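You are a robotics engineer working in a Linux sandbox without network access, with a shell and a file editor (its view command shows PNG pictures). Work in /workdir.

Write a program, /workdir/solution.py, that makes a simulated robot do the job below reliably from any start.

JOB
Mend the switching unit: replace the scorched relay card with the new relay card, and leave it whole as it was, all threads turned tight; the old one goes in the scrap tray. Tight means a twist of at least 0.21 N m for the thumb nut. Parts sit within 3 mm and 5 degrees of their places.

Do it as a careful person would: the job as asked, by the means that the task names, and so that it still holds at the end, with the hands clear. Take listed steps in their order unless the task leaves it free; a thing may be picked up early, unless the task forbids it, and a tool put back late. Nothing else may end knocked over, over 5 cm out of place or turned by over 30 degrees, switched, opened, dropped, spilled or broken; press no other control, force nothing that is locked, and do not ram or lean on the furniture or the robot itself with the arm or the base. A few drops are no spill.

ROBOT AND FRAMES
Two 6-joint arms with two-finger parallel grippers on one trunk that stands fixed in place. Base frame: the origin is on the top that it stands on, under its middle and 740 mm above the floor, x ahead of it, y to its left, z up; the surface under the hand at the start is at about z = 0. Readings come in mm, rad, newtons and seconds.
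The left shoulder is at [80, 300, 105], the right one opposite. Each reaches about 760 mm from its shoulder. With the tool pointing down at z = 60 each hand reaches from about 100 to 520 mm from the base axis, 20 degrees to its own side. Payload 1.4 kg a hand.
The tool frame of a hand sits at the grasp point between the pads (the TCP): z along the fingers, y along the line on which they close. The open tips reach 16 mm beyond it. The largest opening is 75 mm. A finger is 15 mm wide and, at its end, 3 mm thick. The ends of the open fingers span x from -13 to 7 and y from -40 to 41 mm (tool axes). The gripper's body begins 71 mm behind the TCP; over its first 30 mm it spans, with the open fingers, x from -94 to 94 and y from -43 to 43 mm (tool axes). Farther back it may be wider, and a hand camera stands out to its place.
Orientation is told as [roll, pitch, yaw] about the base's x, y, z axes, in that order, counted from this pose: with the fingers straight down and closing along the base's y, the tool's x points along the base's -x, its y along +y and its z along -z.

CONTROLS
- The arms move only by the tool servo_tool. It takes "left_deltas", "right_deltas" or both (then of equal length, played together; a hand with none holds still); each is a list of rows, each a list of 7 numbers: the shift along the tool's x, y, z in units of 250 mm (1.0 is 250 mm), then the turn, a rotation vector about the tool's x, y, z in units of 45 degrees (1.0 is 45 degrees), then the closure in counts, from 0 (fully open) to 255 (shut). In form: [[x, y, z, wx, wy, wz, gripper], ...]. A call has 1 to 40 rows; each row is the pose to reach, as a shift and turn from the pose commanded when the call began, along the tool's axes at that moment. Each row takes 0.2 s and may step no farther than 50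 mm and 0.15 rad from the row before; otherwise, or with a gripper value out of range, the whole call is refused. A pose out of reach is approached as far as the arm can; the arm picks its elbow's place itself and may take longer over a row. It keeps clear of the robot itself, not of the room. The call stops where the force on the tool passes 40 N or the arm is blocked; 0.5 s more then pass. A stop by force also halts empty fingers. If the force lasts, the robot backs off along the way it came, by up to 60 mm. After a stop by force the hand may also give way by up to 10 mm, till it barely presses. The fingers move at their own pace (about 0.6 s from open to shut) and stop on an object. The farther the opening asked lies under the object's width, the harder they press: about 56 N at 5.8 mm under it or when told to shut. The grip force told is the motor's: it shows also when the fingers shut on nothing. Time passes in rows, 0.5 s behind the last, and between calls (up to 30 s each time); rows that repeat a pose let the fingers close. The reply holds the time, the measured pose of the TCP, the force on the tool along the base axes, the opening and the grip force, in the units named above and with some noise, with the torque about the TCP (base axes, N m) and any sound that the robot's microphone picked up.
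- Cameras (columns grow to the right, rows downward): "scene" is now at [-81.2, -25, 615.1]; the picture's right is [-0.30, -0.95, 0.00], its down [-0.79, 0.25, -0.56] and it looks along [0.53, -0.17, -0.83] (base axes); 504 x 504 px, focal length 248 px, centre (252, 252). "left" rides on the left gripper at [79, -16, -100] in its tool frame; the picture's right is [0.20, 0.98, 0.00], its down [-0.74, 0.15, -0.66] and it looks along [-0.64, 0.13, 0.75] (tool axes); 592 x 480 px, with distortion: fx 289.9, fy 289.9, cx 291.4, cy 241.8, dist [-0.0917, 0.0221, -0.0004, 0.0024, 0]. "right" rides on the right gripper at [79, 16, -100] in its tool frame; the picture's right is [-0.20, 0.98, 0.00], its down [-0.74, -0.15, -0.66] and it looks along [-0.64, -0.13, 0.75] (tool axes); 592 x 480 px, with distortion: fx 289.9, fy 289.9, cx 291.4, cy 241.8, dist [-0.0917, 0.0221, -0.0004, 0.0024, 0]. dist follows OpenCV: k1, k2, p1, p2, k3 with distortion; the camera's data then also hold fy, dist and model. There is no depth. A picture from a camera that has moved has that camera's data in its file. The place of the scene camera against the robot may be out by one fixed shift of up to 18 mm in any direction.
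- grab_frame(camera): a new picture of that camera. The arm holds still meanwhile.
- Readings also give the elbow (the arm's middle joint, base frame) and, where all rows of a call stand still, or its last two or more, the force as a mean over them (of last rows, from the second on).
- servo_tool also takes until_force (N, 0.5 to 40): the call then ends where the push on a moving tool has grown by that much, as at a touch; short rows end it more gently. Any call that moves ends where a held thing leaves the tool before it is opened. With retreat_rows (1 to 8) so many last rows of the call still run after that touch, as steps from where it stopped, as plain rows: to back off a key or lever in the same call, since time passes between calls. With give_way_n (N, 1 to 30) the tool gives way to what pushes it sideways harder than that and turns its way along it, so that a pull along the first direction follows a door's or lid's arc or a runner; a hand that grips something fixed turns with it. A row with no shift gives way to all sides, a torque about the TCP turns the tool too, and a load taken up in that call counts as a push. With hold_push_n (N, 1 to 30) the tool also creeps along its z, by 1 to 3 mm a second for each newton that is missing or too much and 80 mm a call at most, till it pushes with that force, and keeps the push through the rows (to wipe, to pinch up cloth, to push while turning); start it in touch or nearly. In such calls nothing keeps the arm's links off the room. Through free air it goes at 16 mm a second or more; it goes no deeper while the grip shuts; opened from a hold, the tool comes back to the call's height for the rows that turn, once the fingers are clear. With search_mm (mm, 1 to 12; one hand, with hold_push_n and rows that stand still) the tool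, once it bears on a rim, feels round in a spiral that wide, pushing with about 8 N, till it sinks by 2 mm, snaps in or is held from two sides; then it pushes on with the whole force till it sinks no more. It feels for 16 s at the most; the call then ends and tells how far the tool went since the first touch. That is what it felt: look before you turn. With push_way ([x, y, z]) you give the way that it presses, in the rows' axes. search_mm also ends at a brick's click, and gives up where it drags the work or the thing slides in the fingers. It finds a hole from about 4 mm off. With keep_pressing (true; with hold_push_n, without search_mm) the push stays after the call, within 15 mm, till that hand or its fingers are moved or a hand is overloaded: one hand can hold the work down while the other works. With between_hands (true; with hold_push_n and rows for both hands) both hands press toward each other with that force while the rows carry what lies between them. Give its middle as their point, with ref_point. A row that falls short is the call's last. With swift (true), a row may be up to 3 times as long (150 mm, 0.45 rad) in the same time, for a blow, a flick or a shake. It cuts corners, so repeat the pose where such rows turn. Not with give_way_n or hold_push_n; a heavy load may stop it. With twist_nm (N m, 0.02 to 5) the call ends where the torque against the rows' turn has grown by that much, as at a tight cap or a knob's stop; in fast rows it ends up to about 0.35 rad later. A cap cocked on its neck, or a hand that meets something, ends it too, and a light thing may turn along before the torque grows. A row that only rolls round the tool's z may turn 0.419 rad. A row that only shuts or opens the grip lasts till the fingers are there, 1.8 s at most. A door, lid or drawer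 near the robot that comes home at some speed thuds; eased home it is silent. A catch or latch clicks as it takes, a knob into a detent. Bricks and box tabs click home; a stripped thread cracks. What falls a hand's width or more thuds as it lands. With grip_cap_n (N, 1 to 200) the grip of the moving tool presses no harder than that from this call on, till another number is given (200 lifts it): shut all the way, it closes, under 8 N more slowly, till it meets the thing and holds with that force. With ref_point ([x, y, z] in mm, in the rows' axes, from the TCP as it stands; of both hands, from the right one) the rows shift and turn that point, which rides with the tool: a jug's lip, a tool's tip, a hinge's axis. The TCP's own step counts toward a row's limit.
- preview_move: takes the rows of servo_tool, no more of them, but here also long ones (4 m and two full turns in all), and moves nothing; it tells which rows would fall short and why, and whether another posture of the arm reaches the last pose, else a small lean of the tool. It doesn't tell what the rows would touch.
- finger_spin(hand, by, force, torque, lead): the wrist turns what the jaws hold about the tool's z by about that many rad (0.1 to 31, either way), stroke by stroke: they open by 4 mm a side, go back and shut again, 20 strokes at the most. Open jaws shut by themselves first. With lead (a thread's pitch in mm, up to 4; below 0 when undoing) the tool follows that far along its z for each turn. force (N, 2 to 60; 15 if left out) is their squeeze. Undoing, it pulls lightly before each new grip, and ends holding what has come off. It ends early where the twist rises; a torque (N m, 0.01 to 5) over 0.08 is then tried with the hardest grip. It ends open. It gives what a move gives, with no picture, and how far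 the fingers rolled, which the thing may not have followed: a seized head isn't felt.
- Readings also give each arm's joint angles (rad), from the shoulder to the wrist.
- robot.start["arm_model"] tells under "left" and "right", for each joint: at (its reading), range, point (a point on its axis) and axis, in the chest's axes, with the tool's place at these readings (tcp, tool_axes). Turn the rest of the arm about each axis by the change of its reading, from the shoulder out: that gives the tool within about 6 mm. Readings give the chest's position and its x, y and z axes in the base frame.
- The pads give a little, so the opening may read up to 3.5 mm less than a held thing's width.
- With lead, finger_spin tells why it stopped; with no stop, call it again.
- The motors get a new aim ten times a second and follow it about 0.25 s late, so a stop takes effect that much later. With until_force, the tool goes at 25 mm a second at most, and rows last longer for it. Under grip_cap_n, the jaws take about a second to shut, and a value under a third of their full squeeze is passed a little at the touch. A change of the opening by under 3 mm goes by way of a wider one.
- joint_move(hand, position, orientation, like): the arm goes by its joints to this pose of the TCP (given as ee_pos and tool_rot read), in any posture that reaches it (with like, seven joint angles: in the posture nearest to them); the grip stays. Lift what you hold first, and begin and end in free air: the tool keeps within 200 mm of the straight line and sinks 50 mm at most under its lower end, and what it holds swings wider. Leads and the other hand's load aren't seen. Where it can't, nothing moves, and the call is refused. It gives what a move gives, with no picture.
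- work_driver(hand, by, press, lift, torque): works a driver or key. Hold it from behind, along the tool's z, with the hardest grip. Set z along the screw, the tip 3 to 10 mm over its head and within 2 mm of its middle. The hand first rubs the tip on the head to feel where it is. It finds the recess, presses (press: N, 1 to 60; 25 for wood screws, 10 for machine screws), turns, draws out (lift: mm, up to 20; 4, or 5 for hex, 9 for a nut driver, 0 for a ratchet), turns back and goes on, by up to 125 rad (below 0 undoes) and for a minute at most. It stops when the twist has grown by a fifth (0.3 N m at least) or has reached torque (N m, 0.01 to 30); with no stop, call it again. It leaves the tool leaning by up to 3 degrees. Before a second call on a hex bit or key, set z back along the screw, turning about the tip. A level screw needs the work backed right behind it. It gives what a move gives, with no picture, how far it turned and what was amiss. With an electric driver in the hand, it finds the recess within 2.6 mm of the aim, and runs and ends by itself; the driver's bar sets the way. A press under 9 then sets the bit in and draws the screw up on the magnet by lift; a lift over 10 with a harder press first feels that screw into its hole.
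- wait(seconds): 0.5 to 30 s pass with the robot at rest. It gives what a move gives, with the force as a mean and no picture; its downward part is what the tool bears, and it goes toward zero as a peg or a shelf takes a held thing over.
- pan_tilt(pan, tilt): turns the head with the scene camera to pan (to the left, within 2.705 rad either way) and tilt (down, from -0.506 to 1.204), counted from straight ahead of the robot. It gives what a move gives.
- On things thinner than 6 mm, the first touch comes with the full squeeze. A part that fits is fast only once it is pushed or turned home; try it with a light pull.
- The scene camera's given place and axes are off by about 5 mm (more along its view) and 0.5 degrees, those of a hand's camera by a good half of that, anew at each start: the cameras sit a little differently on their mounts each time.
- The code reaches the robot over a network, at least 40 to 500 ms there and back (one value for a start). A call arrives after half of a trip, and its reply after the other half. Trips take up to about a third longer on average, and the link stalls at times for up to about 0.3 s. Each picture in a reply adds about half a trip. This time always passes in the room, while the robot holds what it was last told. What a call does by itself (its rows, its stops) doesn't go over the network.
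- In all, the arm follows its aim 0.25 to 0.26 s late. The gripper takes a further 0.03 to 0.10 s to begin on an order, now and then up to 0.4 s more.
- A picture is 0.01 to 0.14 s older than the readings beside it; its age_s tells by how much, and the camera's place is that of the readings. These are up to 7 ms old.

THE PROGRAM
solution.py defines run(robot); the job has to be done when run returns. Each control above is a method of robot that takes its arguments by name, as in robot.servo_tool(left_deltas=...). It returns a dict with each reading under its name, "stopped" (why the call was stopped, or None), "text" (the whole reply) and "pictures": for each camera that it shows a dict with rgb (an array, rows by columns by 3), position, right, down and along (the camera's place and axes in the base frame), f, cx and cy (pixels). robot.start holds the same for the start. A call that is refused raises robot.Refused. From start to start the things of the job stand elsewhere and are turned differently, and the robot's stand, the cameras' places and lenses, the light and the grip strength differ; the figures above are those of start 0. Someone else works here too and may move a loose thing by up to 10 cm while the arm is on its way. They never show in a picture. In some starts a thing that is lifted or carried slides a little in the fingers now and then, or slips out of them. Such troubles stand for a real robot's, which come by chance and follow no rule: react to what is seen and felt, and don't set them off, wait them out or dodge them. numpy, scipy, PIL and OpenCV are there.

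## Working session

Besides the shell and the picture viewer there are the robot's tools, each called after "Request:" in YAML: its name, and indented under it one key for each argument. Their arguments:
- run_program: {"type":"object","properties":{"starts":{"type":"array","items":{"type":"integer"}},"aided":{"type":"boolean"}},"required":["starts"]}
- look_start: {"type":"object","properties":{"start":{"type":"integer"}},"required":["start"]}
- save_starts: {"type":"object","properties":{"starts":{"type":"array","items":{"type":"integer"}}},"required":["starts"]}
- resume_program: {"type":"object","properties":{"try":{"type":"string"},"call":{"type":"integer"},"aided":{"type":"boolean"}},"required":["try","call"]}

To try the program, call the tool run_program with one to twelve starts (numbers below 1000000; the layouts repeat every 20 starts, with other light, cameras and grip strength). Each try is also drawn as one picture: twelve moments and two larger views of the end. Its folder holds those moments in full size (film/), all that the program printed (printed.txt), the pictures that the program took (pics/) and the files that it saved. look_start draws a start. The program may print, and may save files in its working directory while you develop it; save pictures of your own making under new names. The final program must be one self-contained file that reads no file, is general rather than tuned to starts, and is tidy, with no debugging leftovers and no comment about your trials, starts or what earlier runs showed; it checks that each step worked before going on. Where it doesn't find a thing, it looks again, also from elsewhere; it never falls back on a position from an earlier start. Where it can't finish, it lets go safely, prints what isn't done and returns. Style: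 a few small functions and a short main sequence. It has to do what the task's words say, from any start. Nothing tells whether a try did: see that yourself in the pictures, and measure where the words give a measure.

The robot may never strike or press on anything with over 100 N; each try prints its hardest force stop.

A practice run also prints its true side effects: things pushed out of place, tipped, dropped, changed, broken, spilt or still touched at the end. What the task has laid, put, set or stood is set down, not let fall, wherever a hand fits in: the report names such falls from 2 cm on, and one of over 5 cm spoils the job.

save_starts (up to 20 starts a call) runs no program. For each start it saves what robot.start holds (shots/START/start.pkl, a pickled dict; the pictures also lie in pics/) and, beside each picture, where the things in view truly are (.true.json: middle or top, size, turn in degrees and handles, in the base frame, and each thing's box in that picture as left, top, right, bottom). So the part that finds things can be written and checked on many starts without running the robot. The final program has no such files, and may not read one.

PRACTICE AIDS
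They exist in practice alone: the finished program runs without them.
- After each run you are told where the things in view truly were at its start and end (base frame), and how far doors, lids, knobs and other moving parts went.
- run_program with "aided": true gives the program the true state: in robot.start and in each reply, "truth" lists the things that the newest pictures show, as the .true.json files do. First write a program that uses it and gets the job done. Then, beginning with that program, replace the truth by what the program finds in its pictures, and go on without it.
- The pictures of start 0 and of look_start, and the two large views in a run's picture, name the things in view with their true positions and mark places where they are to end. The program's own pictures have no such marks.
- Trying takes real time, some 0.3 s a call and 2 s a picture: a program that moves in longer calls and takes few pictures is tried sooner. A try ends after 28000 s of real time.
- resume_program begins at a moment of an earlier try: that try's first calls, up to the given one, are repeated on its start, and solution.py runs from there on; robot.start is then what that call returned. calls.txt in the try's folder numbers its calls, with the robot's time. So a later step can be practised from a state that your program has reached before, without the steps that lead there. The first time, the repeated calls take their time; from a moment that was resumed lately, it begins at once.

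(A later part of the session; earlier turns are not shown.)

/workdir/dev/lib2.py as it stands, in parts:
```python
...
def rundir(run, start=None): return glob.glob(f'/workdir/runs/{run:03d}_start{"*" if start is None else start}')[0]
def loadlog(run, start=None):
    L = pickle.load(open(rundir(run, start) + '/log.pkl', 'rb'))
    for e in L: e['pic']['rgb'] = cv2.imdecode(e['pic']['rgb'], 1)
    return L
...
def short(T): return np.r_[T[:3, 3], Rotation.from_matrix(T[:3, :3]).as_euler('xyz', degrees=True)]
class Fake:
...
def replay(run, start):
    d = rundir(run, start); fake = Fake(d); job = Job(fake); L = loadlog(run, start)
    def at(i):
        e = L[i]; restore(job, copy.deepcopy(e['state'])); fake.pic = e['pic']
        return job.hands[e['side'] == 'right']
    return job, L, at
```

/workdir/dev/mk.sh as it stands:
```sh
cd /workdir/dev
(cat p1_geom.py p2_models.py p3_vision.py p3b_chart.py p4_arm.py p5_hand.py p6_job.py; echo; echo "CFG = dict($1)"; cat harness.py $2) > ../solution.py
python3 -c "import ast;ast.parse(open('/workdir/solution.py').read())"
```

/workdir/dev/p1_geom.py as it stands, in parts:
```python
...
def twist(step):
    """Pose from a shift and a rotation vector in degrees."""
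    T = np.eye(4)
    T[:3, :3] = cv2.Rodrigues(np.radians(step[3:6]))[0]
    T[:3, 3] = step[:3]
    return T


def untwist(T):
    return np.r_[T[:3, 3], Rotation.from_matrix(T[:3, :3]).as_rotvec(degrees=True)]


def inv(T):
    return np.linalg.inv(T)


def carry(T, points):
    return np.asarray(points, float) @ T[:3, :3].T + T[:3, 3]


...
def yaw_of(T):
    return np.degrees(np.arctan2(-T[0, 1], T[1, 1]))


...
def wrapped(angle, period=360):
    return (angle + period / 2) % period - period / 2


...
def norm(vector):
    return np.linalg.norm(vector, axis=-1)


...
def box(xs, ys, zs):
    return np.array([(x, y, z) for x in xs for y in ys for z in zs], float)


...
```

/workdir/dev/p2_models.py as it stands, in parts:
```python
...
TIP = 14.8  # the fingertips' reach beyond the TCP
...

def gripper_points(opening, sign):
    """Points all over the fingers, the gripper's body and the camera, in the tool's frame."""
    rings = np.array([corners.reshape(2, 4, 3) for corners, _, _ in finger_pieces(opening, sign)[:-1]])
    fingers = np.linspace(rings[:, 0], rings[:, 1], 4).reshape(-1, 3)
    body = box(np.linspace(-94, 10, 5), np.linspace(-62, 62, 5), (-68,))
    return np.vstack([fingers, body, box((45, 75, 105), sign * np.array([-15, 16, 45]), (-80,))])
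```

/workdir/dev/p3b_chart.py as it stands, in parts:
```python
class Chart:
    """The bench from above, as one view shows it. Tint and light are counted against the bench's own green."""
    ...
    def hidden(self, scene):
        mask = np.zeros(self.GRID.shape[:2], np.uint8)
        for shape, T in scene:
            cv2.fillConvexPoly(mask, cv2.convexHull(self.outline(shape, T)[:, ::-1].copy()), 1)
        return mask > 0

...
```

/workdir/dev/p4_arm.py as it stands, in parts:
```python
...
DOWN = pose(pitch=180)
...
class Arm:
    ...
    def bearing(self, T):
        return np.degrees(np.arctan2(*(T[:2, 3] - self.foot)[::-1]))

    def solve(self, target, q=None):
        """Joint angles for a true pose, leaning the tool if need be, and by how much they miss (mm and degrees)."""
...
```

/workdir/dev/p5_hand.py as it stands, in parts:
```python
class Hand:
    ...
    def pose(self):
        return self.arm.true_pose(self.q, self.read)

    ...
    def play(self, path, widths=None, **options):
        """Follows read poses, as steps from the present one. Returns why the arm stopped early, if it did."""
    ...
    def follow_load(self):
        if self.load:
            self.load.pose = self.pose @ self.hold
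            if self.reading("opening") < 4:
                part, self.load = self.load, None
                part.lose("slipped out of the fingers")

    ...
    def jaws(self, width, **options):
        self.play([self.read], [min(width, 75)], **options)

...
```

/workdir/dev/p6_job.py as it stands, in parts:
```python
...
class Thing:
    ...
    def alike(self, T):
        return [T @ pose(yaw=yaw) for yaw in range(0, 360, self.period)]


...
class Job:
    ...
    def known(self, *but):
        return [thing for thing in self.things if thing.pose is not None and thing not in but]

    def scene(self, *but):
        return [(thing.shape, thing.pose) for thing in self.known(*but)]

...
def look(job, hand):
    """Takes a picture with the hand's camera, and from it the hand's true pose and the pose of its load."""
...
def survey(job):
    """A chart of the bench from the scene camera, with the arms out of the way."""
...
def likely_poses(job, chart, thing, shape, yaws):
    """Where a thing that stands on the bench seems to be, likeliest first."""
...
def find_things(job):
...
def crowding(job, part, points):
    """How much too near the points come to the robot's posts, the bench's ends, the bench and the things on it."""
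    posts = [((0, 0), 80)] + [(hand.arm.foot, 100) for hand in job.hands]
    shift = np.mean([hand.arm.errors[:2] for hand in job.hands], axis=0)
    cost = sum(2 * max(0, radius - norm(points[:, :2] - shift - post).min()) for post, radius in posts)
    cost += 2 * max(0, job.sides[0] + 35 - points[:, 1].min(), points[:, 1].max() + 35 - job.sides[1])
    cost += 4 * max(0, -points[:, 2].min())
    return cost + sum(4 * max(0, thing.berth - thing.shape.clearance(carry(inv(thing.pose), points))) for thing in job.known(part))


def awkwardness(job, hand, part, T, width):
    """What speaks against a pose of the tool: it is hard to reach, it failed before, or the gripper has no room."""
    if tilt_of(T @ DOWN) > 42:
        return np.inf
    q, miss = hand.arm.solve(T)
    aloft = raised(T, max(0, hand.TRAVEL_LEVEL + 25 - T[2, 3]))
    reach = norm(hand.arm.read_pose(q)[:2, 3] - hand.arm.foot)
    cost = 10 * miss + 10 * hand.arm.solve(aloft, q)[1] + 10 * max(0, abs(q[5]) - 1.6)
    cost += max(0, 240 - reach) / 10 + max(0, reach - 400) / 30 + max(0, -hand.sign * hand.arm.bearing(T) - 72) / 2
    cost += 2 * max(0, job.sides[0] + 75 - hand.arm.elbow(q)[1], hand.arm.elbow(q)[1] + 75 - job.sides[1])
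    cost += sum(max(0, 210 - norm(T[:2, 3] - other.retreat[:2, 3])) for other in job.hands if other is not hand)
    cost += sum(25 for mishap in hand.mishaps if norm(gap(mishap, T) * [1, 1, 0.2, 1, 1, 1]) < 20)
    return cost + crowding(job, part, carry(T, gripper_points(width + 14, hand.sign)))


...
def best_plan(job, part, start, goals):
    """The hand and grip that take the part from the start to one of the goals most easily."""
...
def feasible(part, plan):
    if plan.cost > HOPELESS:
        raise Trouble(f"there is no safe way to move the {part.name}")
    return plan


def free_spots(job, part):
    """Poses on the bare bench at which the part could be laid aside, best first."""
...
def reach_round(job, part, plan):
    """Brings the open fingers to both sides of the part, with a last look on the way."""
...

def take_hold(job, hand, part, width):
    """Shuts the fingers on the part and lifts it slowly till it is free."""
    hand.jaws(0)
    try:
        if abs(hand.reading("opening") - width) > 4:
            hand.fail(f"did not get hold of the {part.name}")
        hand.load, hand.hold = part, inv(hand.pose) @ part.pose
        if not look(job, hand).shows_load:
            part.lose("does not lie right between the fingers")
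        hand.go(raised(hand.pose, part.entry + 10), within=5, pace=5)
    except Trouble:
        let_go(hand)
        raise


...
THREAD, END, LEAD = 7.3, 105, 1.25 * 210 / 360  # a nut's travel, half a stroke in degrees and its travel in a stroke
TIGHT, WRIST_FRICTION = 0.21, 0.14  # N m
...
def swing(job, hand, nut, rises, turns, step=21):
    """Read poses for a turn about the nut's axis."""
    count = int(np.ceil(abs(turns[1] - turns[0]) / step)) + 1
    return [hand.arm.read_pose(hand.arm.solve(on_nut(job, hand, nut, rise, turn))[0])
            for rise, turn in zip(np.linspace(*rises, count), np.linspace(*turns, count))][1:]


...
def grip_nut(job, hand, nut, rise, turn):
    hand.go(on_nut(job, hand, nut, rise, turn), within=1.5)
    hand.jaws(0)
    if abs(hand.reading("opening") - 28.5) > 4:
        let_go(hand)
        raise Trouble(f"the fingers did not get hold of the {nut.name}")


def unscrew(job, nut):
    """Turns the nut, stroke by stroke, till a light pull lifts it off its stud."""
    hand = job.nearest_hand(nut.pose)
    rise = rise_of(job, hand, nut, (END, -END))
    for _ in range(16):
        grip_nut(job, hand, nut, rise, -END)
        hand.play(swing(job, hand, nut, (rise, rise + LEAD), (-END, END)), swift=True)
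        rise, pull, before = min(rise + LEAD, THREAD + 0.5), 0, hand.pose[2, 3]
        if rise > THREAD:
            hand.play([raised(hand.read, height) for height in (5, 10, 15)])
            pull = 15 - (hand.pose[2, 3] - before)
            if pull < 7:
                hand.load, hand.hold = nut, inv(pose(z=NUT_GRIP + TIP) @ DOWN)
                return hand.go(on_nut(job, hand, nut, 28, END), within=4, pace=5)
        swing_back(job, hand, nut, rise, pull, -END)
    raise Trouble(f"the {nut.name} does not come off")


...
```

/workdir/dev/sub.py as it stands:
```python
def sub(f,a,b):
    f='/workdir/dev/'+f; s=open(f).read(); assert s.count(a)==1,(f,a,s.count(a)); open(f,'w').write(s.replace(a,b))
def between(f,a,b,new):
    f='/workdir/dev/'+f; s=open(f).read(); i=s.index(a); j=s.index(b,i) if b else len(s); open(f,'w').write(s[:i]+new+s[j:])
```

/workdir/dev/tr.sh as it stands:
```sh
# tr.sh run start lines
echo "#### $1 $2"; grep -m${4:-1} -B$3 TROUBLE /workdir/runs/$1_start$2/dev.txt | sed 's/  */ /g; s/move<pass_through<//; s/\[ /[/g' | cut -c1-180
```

```bash
cd /workdir/dev; sed -n 296,372p p6_job.py; cat harness.py; cat sub.py t22.py t32.py
```

```text
    """Poses on the bare bench at which the part could be laid aside, best first."""
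    chart, home, spots = job.chart, job.home(part), []
    taken = job.scene(part) + [(other.shape, other.spot) for other in job.fitted if other.spot is not None and other is not part]
    room = ndimage.distance_transform_edt(chart.bare() & ~chart.hidden(taken)) * chart.CELL
    places = chart.GRID[30:150:2, 80:-80:4].reshape(-1, 3)
    for turn in (0,) if part.round else (0, -30, 30, -60, 60, 90):
        cells = chart.cells(places[:, None] + carry(pose(yaw=yaw_of(home) + turn), part.footprint)).clip(0)
        margin = room[cells[..., 0], cells[..., 1]].min(1)
        cost = norm(places - carry(job.unit.pose, part.seat[:3, 3] - (110, 0, 0))) + abs(turn) + 5 * np.maximum(0, 30 - margin)
        cost += 3 * np.maximum(0, 225 - places[:, 0]) * (part is not job.guard)  # clear of the nooks by the posts
        spots += [(cost[k], np.r_[places[k], yaw_of(home) + turn]) for k in np.flatnonzero(margin > 14)]
    given = []
    for _, spot in sorted(spots, key=first):
        if len(given) < 60 and all(norm(spot - other) > 36 for other in given):
            given.append(spot)
            yield pose(*spot)


def choose_spot(job, part, goals=None):
    """Picks a spot to which the part is easily brought, and from which it is easily brought on to the goals."""
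    tried = []
    for spot in free_spots(job, part):
        cost = best_plan(job, part, part.pose, part.alike(spot)).cost + len(tried) / 2
        tried.append((cost + (best_plan(job, part, spot, goals).cost if goals else 0), spot))
        if min(tried, key=first)[0] < 8 + len(tried) / 2:
            break
    if not tried:
        raise Trouble(f"there is no room on the bench for the {part.name}")
    part.spot = min(tried, key=first)[1]


# ---------------------------------------------------------------- handling

def close_look(job, part, goals):
    """Looks for the part from just over where it should be."""
    cost, hand, grip, _, _ = best_plan(job, part, part.pose, goals)
    if cost > HARD:
        _, hand, grip, _, _ = feasible(part, best_plan(job, part, part.pose, [part.pose]))
    job.rest(but=hand)
    hand.width = 75
    hand.travel(part.pose @ grip)
    hand.go(raised(part.pose @ grip, 50), within=5)
    guesses = [part.pose @ pose(yaw=yaw) for yaw in ((0, 180) if part.period == 360 else (0,))]
    return sight(job, look(job, hand), part, [1.5, 1.5, 1, 1, 1, 1] if job.seated(part) else [7, 7, 4, 6, 6, 7], guesses, 0.6)


def pick(job, part, goals):
    """Takes the part up, unless it is held already, so that it can be brought to one of the goals."""
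    if job.holder(part):
        return feasible(part, best_plan(job, part, part.pose, goals))
    if part.lost or not close_look(job, part, goals):
        recover(job, part)
    plan = best_plan(job, part, part.pose, goals)
    if plan.cost > HARD and goals[0][2, 3] > 0 and not job.seated(part):
        lay_aside(job, part, goals)
        plan = best_plan(job, part, part.pose, goals)
    reach_round(job, part, feasible(part, plan))
    take_hold(job, plan.hand, part, plan.width)
    return plan


def reach_round(job, part, plan):
    """Brings the open fingers to both sides of the part, with a last look on the way."""
    _, hand, grip, width, _ = plan
    job.rest(but=hand)
    hand.width = min(75, width + 18)
    over = part.pose @ grip
    over[2, 3] = carry(part.pose, part.shape.corners)[:, 2].max() + TIP + 7
    if norm(gap(hand.pose, over) * [1, 1, 0, 1, 1, 1]) > 30:
        hand.travel(over)
    hand.go(over, within=1.5)
    if not sight(job, look(job, hand), part, [1, 1, 0.7, 0.7, 0.7, 1] if job.seated(part) else [2.5, 2.5, 1.5, 2, 2, 2.5]):
        part.lose("is no longer where it was")
    deeper = 3 * (part is job.guard and job.seated(part))  # the guard is thin, and on its pillars there is room under it
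    hand.go(raised(part.pose @ grip, -deeper), within=1, pace=8)




# ======== development harness
import pickle, time, glob, traceback, sys
np.set_printoptions(precision=1, suppress=True, linewidth=220, legacy='1.25')
class Dev: log = []; calls = 0; job = None; out = None; truth = []; states = {}; t0 = time.time(); fits = []; step = None; drops = []; rng = np.random.default_rng()
def note(*a): print(*a, file=Dev.out, flush=True)
def short(T): return np.r_[T[:3, 3], Rotation.from_matrix(T[:3, :3]).as_euler('xyz', degrees=True)]
class Spy:
    def __init__(s, robot): s.robot, s.start, s.Refused = robot, robot.start, robot.Refused
    def __getattr__(s, name):
        def call(**kw):
            key = next((k for k in kw if k.endswith('_deltas')), None); load = key and Dev.job.hands[key[0] == 'r'].load
            if load and Dev.step in Dev.drops and 'travel' in [f.name for f in traceback.extract_stack()] and len(kw[key]) > 3:
                Dev.drops.remove(Dev.step); rows = kw[key]; k = Dev.rng.integers(0, len(rows) - 2); rows = rows[:k + 4]
                for row in rows[k:]: row[6] = 0
                s.robot.servo_tool(**{key: rows}); s.robot.wait(seconds=1); Dev.calls += 2
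                kw = {key: [[0] * 6 + [255]]}; note('!!!! DROP', load.name, k)
            r = getattr(s.robot, name)(**kw); Dev.calls += 1
            if r.get('truth'): Dev.truth = r['truth']
            stack = '<'.join(f.name for f in traceback.extract_stack()[-2:-6:-1] if f.name not in ('play', 'run', 'step', 'wrapped_step'))
            if name == 'grab_frame':
                pic = r['pictures'][kw['camera']]; Dev.fits = []
                Dev.log.append(dict(tag=stack, side=kw['camera'], pic={**pic, 'rgb': cv2.imencode('.png', np.asarray(pic['rgb']))[1]}, state=state(Dev.job), truth=r.get('truth'), fits=Dev.fits))
                note(f'{Dev.calls} PIC {len(Dev.log) - 1} {kw["camera"]} {stack}')
            elif name == 'servo_tool':
                k = 'left' if 'left_deltas' in kw else 'right'; h = Dev.job.hands[k == 'right']; old = h.reply; h.reply = r
                note(Dev.calls, 't%.0f' % r['time'], k[0].upper(), stack, len(kw[k + '_deltas']), short(h.pose @ inv(DOWN)), 'F', r[k + '_wrist_force'], 'Mz', r[k + '_moment'][2], 'op', r[k + '_opening'], r.get('heard') or '', (r['stopped'] or '')[:150], *[l[:200] for l in r['text'].splitlines() if 'short' in l or 'reach' in l]); h.reply = old
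            else: note(Dev.calls, name, r.get('heard') or '')
            return r
        return call
def state(job):
    import copy
    return copy.deepcopy(dict(calls=Dev.calls, things={t.name: {k: v for k, v in vars(t).items() if k in ('pose', 'spot', 'lost', 'seat')} for t in job.things},
        hands=[{**{k: v for k, v in vars(h).items() if k in ('mount', 'width', 'resting', 'hold', 'mishaps')}, 'reply': {k: v for k, v in h.reply.items() if k not in ('pictures', 'truth')}} for h in job.hands],
        loads=[h.load and h.load.name for h in job.hands], arms=[vars(h.arm) for h in job.hands]))
def restore(job, st):
    for t in job.things: vars(t).update(st['things'].get(t.name, {}))
    for h, a, b, l in zip(job.hands, st['hands'], st['arms'], st['loads']):
        vars(h).update(a); vars(h.arm).update(b); h.load = next((t for t in job.things if t.name == l), None)
_fit_thing = fit_thing
def fit_thing(job, view, thing, guess, spread, *a, **k):
    f = _fit_thing(job, view, thing, guess, spread, *a, **k); P = view.place @ f.pose
    if 'identify' in [x.name for x in traceback.extract_stack()]: return f
    if hasattr(f, 'debug'): Dev.fits.append(f.debug)
    if thing is job.unit:
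        m = view.foreground[0][1] if view.foreground else np.eye(4)
        note('     unit q%.2f n%d' % (f.quality, f.count), 'innov', gap(view.place @ m, guess @ inv(f.pose) @ m))
    else:
        rel = short(inv(job.unit.pose) @ P); tr = ''
        if Dev.centre is not None:
            c = carry(inv(job.unit.pose) @ P, [0, 0, thing.shape.corners[:, 2].max() / 2])
            ts = [(np.array(t['centre']) - Dev.centre, t['yaw'] + 90, t['tilt']) for t in Dev.truth if 'centre' in t and t['name'].split()[-1] == thing.name.split()[-1]]
            if ts: t = min(ts, key=lambda t: norm(t[0] - c)); tr = f'err {c - t[0]} true yaw {t[1]} tilt {t[2]}'
        note('     %s q%.2f n%d' % (thing.name, f.quality, f.count), rel, 'd', gap(guess, P), tr)
    return f
_best_plan, _search = best_plan, search
def best_plan(job, part, start, goals):
    p = _best_plan(job, part, start, goals)
    if traceback.extract_stack()[-2].name in ('pick', 'turn_over') and p.hand and start is part.pose: note('     plan', part.name, round(p.cost, 1), p.hand.side, short(p.grip @ inv(DOWN)), short(p.goal))
    return p
def search(job, part, *a):
    note('!!!! SEARCH', part.name); return _search(job, part, *a)
_identify, _overlap = identify, Chart.overlap
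def identify(job, chart, part, trace):
    ok = _identify(job, chart, part, trace); note('     identify', ok, 'trace', short(inv(job.unit.pose) @ trace)[:3], [(np.array(t['centre']) - Dev.centre, t['yaw'], t['tilt']) for t in Dev.truth if 'centre' in t and t['name'].split()[-1] == part.name.split()[-1]])
    if ok: _note_fit(job, chart.view, part)
    return ok
identify.__code__ = identify.__code__.replace(co_name='ident')
def _note_fit(job, view, part): fit_thing(job, view, part, part.pose, [.3] * 6)
def overlap(self, *a):
    o = _overlap(self, *a)
    if traceback.extract_stack()[-2].name == 'check_tray': note('     overlap %.2f' % o)
    return o
Chart.overlap = overlap
_steps_of, _run = steps_of, run
def steps_of(job):
    Dev.job = job; steps = _steps_of(job); first = 0
    if CFG.get('resume'):
        d = '/workdir/runs/%03d_start%d' % CFG['resume'][:2]; first = CFG['resume'][2]
        st = pickle.load(open(d + '/states.pkl', 'rb'))[first] if 'pic' not in CFG else pickle.load(open(d + '/log.pkl', 'rb'))[CFG['pic']]['state']; restore(job, st); Dev.calls = st['calls']
    def wrap(i, f):
        def wrapped_step(job, *a):
            Dev.step = i
            if i not in Dev.states:
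                Dev.states[i] = state(job); pickle.dump(Dev.states, open('states.pkl', 'wb'))
            note(f'==== step {i} {f.__name__} {getattr(a[0], "name", "") if a else ""} call {Dev.calls} real {time.time() - Dev.t0:.0f} cpu {time.process_time():.0f}')
            try: return f(job, *a)
            except (Trouble, job.robot.Refused) as t: note('!!!! TROUBLE', t); raise
        wrapped_step.__name__ = f.__name__
        return wrapped_step
    if 'extra' in globals(): steps = extra(job, steps)
    return [tuple(wrap(i, x) if callable(x) else x for x in s) for i, s in enumerate(steps)][first:CFG.get('stop')] + [tuple(wrap(CFG.get('stop') or len(steps), lambda job, *a: None) if callable(x) else x for x in steps[0])]
def run(robot):
    Dev.out = open('dev.txt', 'w'); spy = Spy(robot)
    if 'any' in CFG: CFG.update(min(CFG['any'], key=lambda c: abs(c['t'] - robot.start['time'])))
    Dev.drops = list(CFG.get('drops', [])) + [Dev.rng.choice(c) for c in CFG.get('anydrop', [])]
    if CFG.get('resume'): spy.start = pickle.load(open('/workdir/runs/%03d_start%d/start.pkl' % CFG['resume'][:2], 'rb'))
    pickle.dump(dict(spy.start), open('start.pkl', 'wb'))
    Dev.centre = next((np.r_[t['centre'][:2], 0] for t in spy.start.get('truth', []) if t['name'] == 'clear guard'), None)
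    try: _run(spy)
    except Exception:
        note(traceback.format_exc()); print(traceback.format_exc()[-120:])
        for c in ('left', 'right', 'scene'): spy.grab_frame(camera=c)
    finally:
        pickle.dump(Dev.log, open('log.pkl', 'wb')); print('calls', Dev.calls, 'pics', len(Dev.log), 'real %.0f cpu %.0f' % (time.time() - Dev.t0, time.process_time()), 'last step', max(Dev.states, default=None))
def sub(f,a,b):
    f='/workdir/dev/'+f; s=open(f).read(); assert s.count(a)==1,(f,a,s.count(a)); open(f,'w').write(s.replace(a,b))
def between(f,a,b,new):
    f='/workdir/dev/'+f; s=open(f).read(); i=s.index(a); j=s.index(b,i) if b else len(s); open(f,'w').write(s[:i]+new+s[j:])
# offline planning from the first scene picture of earlier runs
from lib2 import *
def charts(job,thing): yield survey(job)
for a in sys.argv[1:]:
    run,s=map(int,a.split(':')); t0=time.time(); d=rundir(run,s); fake=Fake(d); fake.pan_tilt=lambda **k:0; job=Job(fake); fake.pic=loadlog(run,s)[0]['pic']
    for h in job.hands: h.resting=True
    try: find_things(job)
    except Trouble as t: print(s,t); continue
    out=''; choose_spot(job,job.guard)
    for p in (*job.nuts,job.guard,*job.plugs):
        choose_spot(job,p); c,h,g,w,e=best_plan(job,p,p.pose,p.alike(p.spot)); out+=' | %d,%d,%d c%d %s%d'%(*p.spot[:2,3],round(yaw_of(e)),c,h.side[0],round(180-tilt_of(g))); p.pose=e
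    for p,G in ((job.old_card,job.tray.alike(raised(job.tray.pose,4))),(job.new_card,[job.home(job.new_card)]),(job.new_card,[job.home(job.new_card)@pose(yaw=180)])):
        c,h,g,w,e=best_plan(job,p,p.pose,G); out+=' | c%d %s%d w%d'%(c,h.side[0],round(180-tilt_of(g)),w)
        if p is job.old_card: p.pose=e
    out+=' ||'; job.new_card.pose=job.home(job.new_card)
    for p in (*job.plugs,job.guard,*job.nuts):
        out+=' %d'%best_plan(job,p,p.pose,p.alike(job.home(p)) if p.round else [job.home(p)]).cost; p.pose=job.home(p)
    print(s,out,'%.0fs'%(time.time()-t0),flush=True)
from lib2 import *
ims=[]
for run,s,idx in [(24,145,[85,86,88,89]),(24,141,None),(24,147,None),(24,151,None),(20,104,None)]:
    job,L,at=replay(run,s)
    idx=idx or [i for i,e in enumerate(L) if 'search' in e['tag']][:2]
    for i in idx:
        h=at(i)
        for x in job.hands: x.resting=True
        ch=survey(job) if L[i]['side']=='scene' else Chart(look(job,h))
        hue=ch.tones[...,1:]/np.maximum(ch.tones[...,:1],1); b=(hue-ch.tint)[0,0]
        pale=-ch.tint@b/(b@b); pale=cv2.blur(pale,(2,2))
        im=cv2.applyColorMap(np.clip((pale+0.2)*255/1.2,0,255).astype(np.uint8),cv2.COLORMAP_JET)*ch.in_view[...,None]
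        im=im[::-1,::-1].copy(); cv2.putText(im,f'{s} {i}',(3,14),0,.5,(255,255,255)); ims.append(im); print(s,i,b)
while len(ims)%3: ims.append(ims[0]*0)
bar=cv2.applyColorMap(np.tile(np.linspace(0,255,1320).astype(np.uint8),(16,1)),cv2.COLORMAP_JET)
for v in np.arange(0,1,.1): cv2.putText(bar,'|%.1f'%v,(int((v+.2)/1.2*1320),12),0,.4,(0,0,0))
cv2.imwrite('/workdir/pics/a.png',np.vstack([np.hstack(ims[k:k+3]) for k in range(0,len(ims),3)]+[bar]))
```

```bash
cd /workdir/dev; cat > e1.py <<'E'
from sub import *
between('p2_models.py','def gripper_points',None,'''def gripper_points(width, sign):
    """Points over the fingers as they shut on this width, the gripper's body and the camera, in the tool's frame."""
    tip = box((-6, 6), width / 2 + np.linspace(0, 12, 4), (TIP,))
    root = box((-94, 6), width / 2 + np.linspace(3, 34, 4), (-58,))
    finger = np.linspace(tip, root, 12).reshape(-1, 3)
    body = box(np.linspace(-94, 10, 5), np.linspace(-62, 62, 5), (-68,))
    return np.vstack([finger, finger * (1, -1, 1), body, box((45, 75, 105), sign * np.array([-15, 16, 45]), (-80,))])


''')
sub('p6_job.py','gripper_points(width + 14, hand.sign)','gripper_points(width, hand.sign)')
sub('p6_job.py','''    return cost + sum(4 * max(0, thing.berth - thing.shape.clearance(carry(inv(thing.pose), points))) for thing in job.known(part))
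''','''    for thing in job.known(part):
        clearance = thing.shape.clearance(carry(inv(thing.pose), points))
        cost += 4 * max(0, thing.berth - clearance) + 20 * max(0, -clearance)
    return cost
''')
sub('p6_job.py','''def take_hold(job, hand, part, width):
    """Shuts the fingers on the part and lifts it slowly till it is free."""
    hand.jaws(0)
''','''def take_hold(job, part, plan):
    """Shuts the fingers on the part, which centres it between them, and lifts it slowly till it is free."""
    _, hand, grip, width, _ = plan
    reach_round(job, part, plan)
    hand.jaws(0)
''')
sub('p6_job.py','''        hand.load, hand.hold = part, inv(hand.pose) @ part.pose
        if not look''','''        hand.load, hand.hold = part, twist(untwist(inv(hand.pose) @ part.pose @ grip) * [1, 0, 1, 0, 1, 0]) @ inv(grip)
        hand.follow_load()
        if not look''')
sub('p6_job.py','''    reach_round(job, part, feasible(part, plan))
    take_hold(job, plan.hand, part, plan.width)
    return plan''','''    take_hold(job, part, feasible(part, plan))
    return plan''')
sub('p6_job.py','''    reach_round(job, part, feasible(part, plan))
    take_hold(job, plan.hand, part, plan.width)
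    hover''','''    take_hold(job, part, feasible(part, plan))
    hover''')
sub('p6_job.py','''    for _ in range(16):
        grip_nut(job, hand, nut, rise, -END)
        hand.play(swing(job, hand, nut, (rise, rise + LEAD), (-END, END)), swift=True)
''','''    for _ in range(20):
        grip_nut(job, hand, nut, rise, -END)
        hand.play(swing(job, hand, nut, (rise, rise + LEAD), (-END, END)), swift=True, twist_nm=2 * TIGHT if rise > 4 else 2)
''')
E
python3 e1.py; sh mk.sh ""; cat lib2.py; (python3 t22.py 19:100 19:101 19:102 19:103 19:104 19:105 19:106 19:107 19:108 19:109 > o1.txt &  python3 t22.py 19:110 19:111 20:112 20:113 20:114 20:115 20:116 20:117 20:118 20:119 > o2.txt; wait); cat o1.txt o2.txt
```

```text
import os, pickle, glob, json, sys, time
os.environ['OMP_NUM_THREADS']=os.environ['OPENBLAS_NUM_THREADS']='1'
_d = os.path.dirname(os.path.abspath(__file__))
for _f in sorted(glob.glob(_d+'/p[0-9]*.py'), key=lambda f: f.replace('_', ' ')):
    exec(compile(open(_f).read(), _f, 'exec'))
np.set_printoptions(precision=2, suppress=True, linewidth=200, legacy='1.25')
_s=open(_d+'/lib.py').read()
exec(_s[_s.index('def readpose'):_s.index('def bundle')]); exec(_s[_s.index('def loadlog'):])
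def things(s):
    T={}
    for c in ('scene','left','right'):
        for t in json.load(open(f'/workdir/shots/{s}/pics/000_{c}.true.json'))['things']:
            if 'centre' in t: T[t['name']]=t
    return T

def rundir(run, start=None): return glob.glob(f'/workdir/runs/{run:03d}_start{"*" if start is None else start}')[0]
def loadlog(run, start=None):
    L = pickle.load(open(rundir(run, start) + '/log.pkl', 'rb'))
    for e in L: e['pic']['rgb'] = cv2.imdecode(e['pic']['rgb'], 1)
    return L
class Dbg:
    def __init__(s, d): s.debug = d
import copy
_h=open(_d+'/harness.py').read(); exec(_h[_h.index('def restore'):_h.index('_fit_thing =')])
def short(T): return np.r_[T[:3, 3], Rotation.from_matrix(T[:3, :3]).as_euler('xyz', degrees=True)]
class Fake:
    Refused = KeyError
    def __init__(s, d): s.start = pickle.load(open(d + '/start.pkl', 'rb'))
    def grab_frame(s, camera): return {'pictures': {camera: s.pic}}
def replay(run, start):
    d = rundir(run, start); fake = Fake(d); job = Job(fake); L = loadlog(run, start)
    def at(i):
        e = L[i]; restore(job, copy.deepcopy(e['state'])); fake.pic = e['pic']
        return job.hands[e['side'] == 'right']
    return job, L, at
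100  | 228,72,0 c2 l0 | 378,-192,0 c3 r0 | 138,12,0 c9 r0 | 366,-48,0 c5 r14 | 372,-132,0 c2 r0 | c2 r0 w28 | c8 l14 w28 | c17 l14 w53 || 5 2 9 2 3 25s
101  | 228,204,0 c6 l0 | 330,-168,0 c2 r0 | 216,36,0 c2 l0 | 282,192,0 c5 l14 | 396,-168,0 c3 r0 | c13 r14 w28 | c6 l14 w28 | c23 l0 w28 || 5 3 2 6 2 22s
102  | 234,204,1 c6 l0 | 342,-144,1 c2 r0 | 234,36,1 c2 l0 | 288,216,1 c2 l0 | 408,-144,1 c5 r14 | c12 r14 w28 | c6 l14 w28 | c206 l14 w28 || 2 5 2 6 2 21s
103  | 276,132,0 c2 l0 | 276,-48,0 c2 r0 | 204,36,0 c2 l0 | 276,72,0 c2 l0 | 276,12,0 c6 r14 | c11 r26 w28 | c15 l14 w53 | c7 l14 w28 || 2 6 2 2 2 18s
104  | 246,72,0 c2 l0 | 270,-288,-30 c7 r0 | 138,12,0 c9 r0 | 324,84,0 c5 l14 | 336,-324,180 c6 r0 | c15 r0 w53 | c6 l14 w28 | c14 l14 w28 || 5 6 9 2 7 27s
105  | 234,60,0 c7 r0 | 354,-204,0 c6 r0 | 438,-372,0 c4 r0 | 312,72,0 c5 l14 | 348,-144,0 c3 r0 | c4 r0 w28 | c25 l14 w53 | c48 l14 w53 || 5 3 4 5 6 25s
106  | 252,240,0 c5 l0 | 252,-96,30 c3 r0 | 252,72,0 c2 l0 | 306,240,0 c2 l0 | 318,-120,0 c6 r14 | c11 r26 w28 | c5 l0 w28 | c6 l0 w28 || 2 6 2 5 3 21s
107  | 264,300,0 c5 l0 | 228,-48,0 c2 l0 | 222,120,0 c4 l0 | 228,360,0 c8 l0 | 288,-60,0 c7 r14 | c12 r26 w28 | c10 l0 w28 | c4 l0 w28 || 8 7 4 5 2 23s
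108  | 228,372,0 c7 l0 | 228,-60,0 c4 l0 | 222,108,0 c4 l0 | 420,312,0 c2 l0 | 288,-72,0 c7 r14 | c13 r26 w28 | c15 l0 w53 | c17 l0 w53 || 2 7 4 7 3 22s
109  | 228,192,0 c6 l0 | 216,-156,0 c4 r0 | 186,12,0 c2 r0 | 300,180,0 c3 l0 | 306,-168,0 c3 r0 | c9 r14 w28 | c9 l0 w28 | c9 l0 w28 || 3 3 2 6 4 20s
110  | 228,216,0 c7 l0 | 366,-132,0 c2 r0 | 216,48,0 c2 l0 | 282,228,0 c6 l14 | 432,-120,0 c5 r14 | c10 r14 w28 | c11 l0 w53 | c4 l0 w28 || 6 5 2 7 2 20s
111  | 318,204,60 c5 l0 | 342,-192,0 c6 r0 | 126,-96,0 c51 l14 | 342,-120,0 c5 r14 | 336,-252,0 c3 r0 | c5 r0 w28 | c11 l14 w28 | c9 l14 w28 || 5 3 42 5 6 50s
112  | 246,120,0 c2 l0 | 240,-204,0 c5 r0 | 240,-48,0 c2 r0 | 300,132,0 c5 l14 | 372,-228,0 c5 r14 | c12 r14 w28 | c8 l14 w28 | c100 l14 w53 || 5 5 2 2 5 21s
113  | 234,180,0 c4 l0 | 240,-156,0 c2 r0 | 234,12,0 c2 l0 | 234,252,0 c7 l0 | 300,-180,0 c5 r14 | c6 r14 w28 | c8 l14 w28 | c134 l0 w53 || 7 5 2 4 2 22s
114  | 246,228,0 c6 l0 | 240,-120,0 c2 r0 | 168,60,0 c3 l0 | 330,-132,0 c7 r14 | 192,-108,0 c6 l14 | c19 r14 w28 | c7 l14 w28 | c12 l0 w53 || 7 6 3 6 2 26s
115  | 240,240,0 c7 l0 | 354,-120,0 c2 r0 | 234,72,0 c2 l0 | 294,240,0 c2 l0 | 420,-108,0 c6 r14 | c16 r26 w28 | c11 l0 w53 | c4 l0 w28 || 2 6 2 7 2 22s
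116  | 240,180,0 c4 l0 | 240,-156,0 c2 r0 | 234,12,0 c2 l0 | 240,252,0 c7 l0 | 300,-180,0 c5 r14 | c7 r14 w28 | c5 l14 w28 | c12 l14 w28 || 7 5 2 4 2 20s
117  | 234,120,0 c2 l0 | 234,-204,0 c6 r0 | 234,-48,0 c2 r0 | 288,132,0 c5 l14 | 426,-240,0 c2 r0 | c6 r14 w28 | c7 l14 w28 | c11 l14 w28 || 5 2 2 2 6 21s
118  | 222,144,-1 c3 l0 | 222,-192,29 c9 r0 | 174,-24,-1 c2 l0 | 216,216,-1 c8 l0 | 396,-96,-1 c7 r14 | c2 r0 w28 | c7 l14 w28 | c16 l14 w53 || 8 7 2 3 9 22s
119  | 222,120,0 c2 l0 | 228,-240,0 c8 r0 | 174,-60,0 c3 r0 | 288,108,0 c5 l14 | 294,-240,0 c2 r0 | c2 r0 w28 | c16 l14 w53 | c8 l14 w28 || 5 2 3 2 8 20s
```

```bash
cd /workdir/dev; grep -h "unscrew" ../runs/023_*/dev.txt | grep -v PIC | grep " unscrew<" | awk '{for(i=1;i<=NF;i++) if($i=="Mz") print $(i+1)}' | sort -n | awk '{a[NR]=$1} END{print a[1],a[2],a[int(NR/2)],a[NR-1],a[NR],NR}'; sh tr.sh 023 128 30,75 | cut -c1-200
```

```text
-0.17 -0.16 -0.09 0.05 0.07 312
#### 023 128grep: 30,75: invalid context length argument
```

```bash
cd /workdir/dev; cat tr.sh ev.sh; for r in 019_start111 021_start131 024_start151; do grep -h "plan guard" ../runs/$r/dev.txt; done; cat > t33.py <<'E'
from lib2 import *
def charts(job,thing): yield survey(job)
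run,s=19,111
d=rundir(run,s); fake=Fake(d); fake.pan_tilt=lambda **k:0; job=Job(fake); fake.pic=loadlog(run,s)[0]['pic']
for h in job.hands: h.resting=True
find_things(job)
for t in job.known(): print(t.name, short(t.pose))
p=job.guard
for spot in list(free_spots(job,p))[:20]:
    c,h,g,w,e=best_plan(job,p,p.pose,p.alike(spot))
    if h: print(short(spot), round(c), h.side, short(g@inv(DOWN)), 'start',round(awkwardness(job,h,p,p.pose@g,w)),'end',round(awkwardness(job,h,p,e@g,w)), 'crowd',round(crowding(job,p,carry(e@g,gripper_points(w,h.sign)))), 'miss %.1f'%h.arm.solve(e@g)[1], round(h.arm.bearing(e@g)))
cv2.imwrite('/workdir/pics/a.png',cv2.resize(fake.pic['rgb'][...,::-1],None,fx=1.6,fy=1.6))
E
python3 t33.py
```

```text
# tr.sh run start lines
echo "#### $1 $2"; grep -m${4:-1} -B$3 TROUBLE /workdir/runs/$1_start$2/dev.txt | sed 's/  */ /g; s/move<pass_through<//; s/\[ /[/g' | cut -c1-180
# ev.sh run start from-pattern lines : events only
echo "#### $1 $2"; awk "/$3/{p=1} p" /workdir/runs/$1_start$2/dev.txt | grep -v "unit q\| rest \| go [0-9]* \[.*op [0-9.]* *$\|<go [0-9]* \[.*op [0-9.]* *$\|travel [0-9]* \[.*op [0-9.]* *$\|let_go\|==== " | sed 's/  */ /g; s/move<pass_through<//; s/\[ /[/g; s/array(//g; s/ F \[[^]]*\] Mz [-0-9.]*//; s/<search<.*//; s/<pick<.*//; s/-0\. /0 /g; s/\. / /g; s/\.,/,/g' | cut -c1-170 | head -$4
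     plan guard 67.6 left [ -0.   48.6  17.3   0.  -14.  -90. ] [294.  288.    0.    0.    0.   59.5]
     plan guard 77.1 left [ -0.   48.6  17.3   0.  -14.  -90. ] [226.9 -97.8  64.   -0.    0.   -0.5]
     plan guard 8.6 left [ -0.   45.   16.3   0.    0.  -90. ] [294.  288.    0.    0.    0.   59.5]
     plan guard 66.7 left [ -0.   48.6  17.3   0.  -14.  -90. ] [226.9 -97.8  64.   -0.    0.   -0.5]
     plan guard 9.7 left [ -0.   48.6  17.3   0.  -14.  -90. ] [ 150.  -108.     0.     0.     0.    -0.2]
     plan guard 16.8 left [ -0.   48.6  17.3   0.  -14.  -90. ] [ 253.6 -103.8   64.    -0.    -0.    -0.2]
     plan guard 12.2 left [ -0.   48.6  16.5   0.  -14.  -90. ] [138.  -96.    0.    0.    0.   -0.1]
     plan guard 9.9 left [ -0.   48.6  16.5   0.  -14.  -90. ] [239.7 -87.7  64.   -0.    0.   -0.1]
     plan guard 13.5 right [ -0.  -45.   15.5   0.    0.   90. ] [239.7 -87.7  64.   -0.    0.   -0.1]
     plan guard 39.1 left [ -0.   48.6  16.5   0.  -14.  -90. ] [239.7 -87.7  64.   -0.    0.   -0.1]
switching unit [226.92 -97.76   0.    -0.     0.    -0.48]
scrap tray [ 298.38 -396.53   -0.      0.      0.     18.28]
leaflet [374.88 -58.42   0.    -0.    -0.    13.61]
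new relay card [198.65 109.21   0.     0.     0.   -72.49]
scorched relay card [226.92 -97.76  30.    -0.     0.    -0.48]
left link plug [227.36 -45.76  37.    -0.     0.    -0.48]
right link plug [ 226.49 -149.75   37.     -0.      0.     -0.48]
guard [226.92 -97.76  64.    -0.     0.    -0.48]
left thumb nut [227.74   0.24  72.    -0.     0.    -0.48]
right thumb nut [ 226.11 -195.75   72.     -0.      0.     -0.48]
[102.   -60.     0.     0.     0.    -0.48] 99 left [ -0.    48.58  16.46   0.   -14.   -90.  ] start 0 end 82 crowd 77 miss 0.0 -82
[126.   -96.     0.     0.     0.    -0.48] 52 left [ -0.    48.58  16.46   0.   -14.   -90.  ] start 0 end 37 crowd 34 miss 0.0 -79
[ 96.   -24.     0.     0.     0.    -0.48] 123 right [ -0.  -45.   15.5   0.    0.   90. ] start 1 end 97 crowd 92 miss 0.0 81
[ 126.   -144.      0.      0.      0.     -0.48] 112 left [ -0.    48.58  16.46   0.   -14.   -90.  ] start 0 end 15 crowd 11 miss 0.0 -80
[90.   12.    0.    0.    0.   -0.48] 143 right [ -0.  -45.   15.5   0.    0.   90. ] start 1 end 107 crowd 101 miss 0.0 84
[96.   48.    0.    0.    0.   -0.48] 125 right [ -0.  -45.   15.5   0.    0.   90. ] start 1 end 98 crowd 93 miss 0.0 83
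[ 102.   -180.      0.      0.      0.     29.52] 198 right [ -0.  -45.   15.5   0.    0.   90. ] start 1 end 129 crowd 112 miss 0.0 52
[108.   168.     0.     0.     0.   -30.48] 227 right [ -0.   -51.49  16.6   -0.   -26.    90.  ] start 2 end 140 crowd 132 miss 0.0 87
[138.   216.     0.     0.     0.   -30.48] 158 right [ -0.   -51.49  16.6   -0.   -26.    90.  ] start 2 end 111 crowd 101 miss 0.0 84
[ 396.   -300.      0.      0.      0.     29.52] 67 right [  0.   -41.42  16.46   0.    14.    90.  ] start 1 end 60 crowd 56 miss 0.0 -6
[300.   300.     0.     0.     0.    29.52] 154 left [ -0.   45.   15.5   0.    0.  -90. ] start 23 end 77 crowd 75 miss 0.0 10
[324.   300.     0.     0.     0.    -0.48] 98 left [ -0.   45.   15.5   0.    0.  -90. ] start 23 end 70 crowd 70 miss 0.0 10
[168.   264.     0.     0.     0.   -30.48] 204 right [ -0.   -51.49  16.6   -0.   -26.    90.  ] start 2 end 161 crowd 101 miss 0.0 81
[ 414.   -336.      0.      0.      0.     29.52] 148 right [  0.   -41.42  16.46   0.    14.    90.  ] start 1 end 141 crowd 45 miss 4.6 -11
[318.   288.     0.     0.     0.    59.52] 340 left [ -0.    48.58  16.46   0.   -14.   -90.  ] start 0 end 2 crowd 0 miss 0.0 3
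[180.   300.     0.     0.     0.   -30.48] 236 left [ -0.   45.   15.5   0.    0.  -90. ] start 23 end 159 crowd 116 miss 0.0 -22
[ 438.   -372.      0.      0.      0.     29.52] 218 right [  0.   -41.42  16.46   0.    14.    90.  ] start 1 end 211 crowd 0 miss 10.3 -15
[228.   312.     0.     0.     0.   -60.48] 262 left [ -0.    48.58  16.46   0.   -14.   -90.  ] start 0 end 152 crowd 141 miss 0.0 -5
[276.   276.     0.     0.     0.    59.52] 107 left [ -0.   45.   15.5   0.    0.  -90. ] start 23 end 30 crowd 24 miss 0.0 0
[306.   324.     0.     0.     0.    59.52] 152 left [ -0.   45.   15.5   0.    0.  -90. ] start 23 end 50 crowd 48 miss 0.0 13
```

View /workdir/pics/a.png

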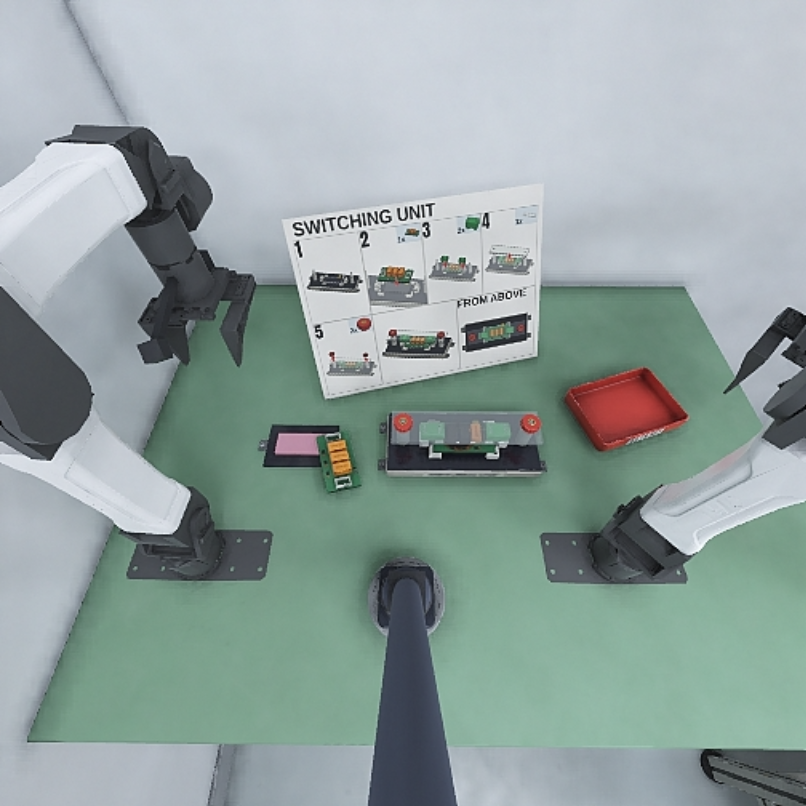

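```bash
cd /workdir/dev; cat > t34.py <<'E'
# guard search variants on logged pictures
from lib2 import *
def truthpos(job,L,i,c0):
    for j in list(range(i,len(L))):
        for t in L[j]['truth'] or []:
            if t['name']=='clear guard' and 'centre' in t: return carry(job.unit.pose,np.array(t['centre'])-c0),t['yaw']+90,t['tilt']
    return None
def pale_candidates(job,ch,part):
    hue=ch.tones[...,1:]/np.maximum(ch.tones[...,:1],1); b=(hue-ch.tint)[0,0]
    pale=cv2.blur(-ch.tint@b/(b@b),(2,2))
    seen=ch.in_view&~ch.hidden(job.scene(part))
    vote=(np.interp(pale,[0.08,0.22,0.55,0.7],[-1,1,1,0])*seen*(ch.light>0.45)).astype(np.float32)
    g=np.stack(np.meshgrid(*[np.arange(-135,136,3)]*2,[0],indexing='ij'),-1)[:,:,0]
    scores=[]
    for yaw in range(0,180,6):
        out=(np.abs(carry(pose(yaw=-yaw),g))[...,:2]-(30,118)).max(-1)
        k=(out<0)/np.sum(out<0)-((out>0)&(out<15))/np.sum((out>0)&(out<15))
        scores.append(cv2.filter2D(vote,-1,k.astype(np.float32),borderType=cv2.BORDER_CONSTANT)/2)
    scores=np.array(scores); best=scores.max(0); found=[]
    for _ in range(3):
        cell=np.unravel_index(best.argmax(),best.shape); found.append((best[cell],pose(*ch.GRID[cell],6*scores[:,cell[0],cell[1]].argmax()))); best[norm(ch.GRID-ch.GRID[cell])<100]=-1
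    return found,vote
ims=[]
for a in sys.argv[1:]:
    run,s=map(int,a.split(':'))
    job,L,at=replay(run,s)
    c0=next(np.r_[t['centre'][:2],0] for t in job.robot.start['truth'] if t['name']=='clear guard')
    for i in [i for i,e in enumerate(L) if 'search' in e['tag'] and e['state']['things']['guard']['lost']][:4]:
        h=at(i)
        for x in job.hands: x.resting=True
        ch=survey(job) if L[i]['side']=='scene' else Chart(look(job,h))
        tp=truthpos(job,L,i,c0)
        if not tp: continue
        f,vote=pale_candidates(job,ch,job.guard)
        old=likely_poses(job,ch,job.guard,job.guard.shape,range(0,180,10))
        e=lambda T:'%.0f/%.0f'%(norm(T[:2,3]-tp[0][:2]),wrapped(yaw_of(T)-tp[1],180))
        print(s,i,L[i]['side'],'true',tp[0].round(),tp[2],'| pale',['%.2f %s'%(q,e(T)) for q,T in f],'| old',[e(T) for T in old],flush=True)
        im=cv2.cvtColor(((vote+1)*127).astype(np.uint8)[::-1,::-1].copy(),cv2.COLOR_GRAY2BGR); cv2.putText(im,f'{s} {i}',(3,14),0,.5,(0,0,255)); ims.append(im)
while len(ims)%4: ims.append(ims[0]*0)
cv2.imwrite('/workdir/pics/a.png',np.vstack([np.hstack(ims[k:k+4]) for k in range(0,min(len(ims),28),4)]))
E
python3 t34.py 24:140 24:141 24:142 24:143 24:144 24:145 24:146 24:147 24:148 24:149 24:150 24:151
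```

```text
140 75 scene true [149.  71.   4.] 0 | pale ['0.96 4/0', '0.45 98/0', '0.35 106/-6'] | old ['2/0', '28/0', '26/0']
140 76 left true [149.  71.   4.] 0 | pale ['0.76 7/0', '0.40 97/0', '0.36 107/0'] | old []
141 23 scene true [257.  17.   4.] 0 | pale ['0.73 2/0', '0.36 103/0', '0.34 101/6'] | old []
141 24 left true [257.  17.   4.] 0 | pale ['0.63 2/0', '0.31 171/-6', '0.29 101/0'] | old []
142 81 scene true [223.  48.   4.] 0 | pale ['0.96 5/0', '0.52 102/0', '0.40 102/0'] | old ['3/0', '24/0', '30/0']
142 82 right true [223.  48.   4.] 0 | pale ['0.53 6/0', '0.41 108/0', '0.26 277/0'] | old ['1/0', '45/0', '72/0']
143 81 scene true [192.  49.   4.] 0 | pale ['0.96 2/1', '0.46 104/1', '0.41 100/1'] | old ['4/1', '26/1', '29/1']
143 82 left true [192.  49.   4.] 0 | pale ['0.75 5/1', '0.39 106/1', '0.36 302/-23'] | old []
144 140 scene true [ 144. -107.    4.] 0 | pale ['0.94 3/0', '0.45 101/0', '0.36 103/0'] | old ['4/0', '27/0']
144 141 right true [ 144. -107.    4.] 0 | pale ['0.76 9/0', '0.42 110/0', '0.42 94/0'] | old []
145 85 scene true [ 334. -141.    4.] 180 | pale ['0.70 5/-2', '0.32 104/-2', '0.31 515/-8'] | old ['549/82', '560/82', '572/82']
145 86 right true [ 334. -141.    4.] 180 | pale ['0.28 6/-2', '0.22 298/40', '0.21 143/-8'] | old ['624/82', '628/-88']
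145 87 right true [ 334. -141.    4.] 180 | pale ['0.66 6/-2', '0.29 101/-2', '0.22 102/4'] | old []
145 88 right true [ 334. -141.    4.] 180 | pale ['0.67 8/-2', '0.29 104/-2', '0.23 99/4'] | old []
146 74 scene true [238.  64.   4.] 0 | pale ['0.98 3/-1', '0.53 104/-1', '0.53 100/-1'] | old ['1/-1', '28/-1', '26/-1']
146 75 right true [224.  66.   4.] 0 | pale ['0.83 10/-1', '0.42 106/5', '0.41 100/-1'] | old []
146 77 scene true [159.  78.   4.] 0 | pale ['0.94 3/-2', '0.45 105/-2', '0.44 99/-2'] | old ['3/-2', '27/-2', '27/-2']
146 78 left true [159.  78.   4.] 0 | pale ['0.89 4/-2', '0.41 100/-2', '0.40 105/-2'] | old ['712/88']
147 23 scene true [245. 114.   4.] 0 | pale ['0.73 5/1', '0.36 99/-5', '0.34 105/1'] | old []
147 24 left true [245. 114.   4.] 0 | pale ['0.52 222/-47', '0.29 486/-17', '0.27 487/79'] | old []
148 23 scene true [222.  95.  17.] 168 | pale ['0.72 6/0', '0.41 663/36', '0.37 98/0'] | old ['41/-2', '466/-12', '69/-12']
148 24 left true [222.  95.  17.] 168 | pale ['0.61 3/0', '0.40 99/0', '0.26 103/6'] | old ['8/-2']
149 75 scene true [178.  13.   4.] 0 | pale ['0.97 5/1', '0.43 104/1', '0.40 100/1'] | old ['2/1', '26/1', '28/1']
149 76 left true [178.  13.   4.] 0 | pale ['0.77 4/1', '0.39 106/-5', '0.36 175/-5'] | old ['32/1', '77/-9', '7/1']
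150 23 scene true [350.  57.  68.] 0 | pale ['0.40 684/18', '0.38 66/0', '0.33 388/0'] | old []
150 24 left true [350.  57.  68.] 0 | pale ['0.24 101/0', '0.24 265/-12', '0.23 334/-6'] | old []
150 25 left true [350.  57.  68.] 0 | pale ['0.24 181/-48', '0.22 409/12', '0.21 41/0'] | old ['617/80', '633/80', '604/-90']
150 82 scene true [185.  36.   4.] 0 | pale ['0.96 3/0', '0.44 99/0', '0.42 105/0'] | old ['3/0', '30/0']
151 81 scene true [ 125. -100.    4.] 180 | pale ['0.82 1/3', '0.43 103/3', '0.35 102/-3'] | old ['680/-87', '703/-87', '720/-87']
151 82 right true [ 125. -100.    4.] 180 | pale ['0.43 8/3', '0.36 109/3', '0.26 155/3'] | old []
151 85 scene true [ 125. -100.    4.] 180 | pale ['0.83 1/3', '0.43 103/3', '0.35 102/-3'] | old ['699/-87', '716/-87', '4/3']
151 86 right true [ 125. -100.    4.] 180 | pale ['0.58 12/3', '0.25 92/3', '0.22 109/15'] | old []
```

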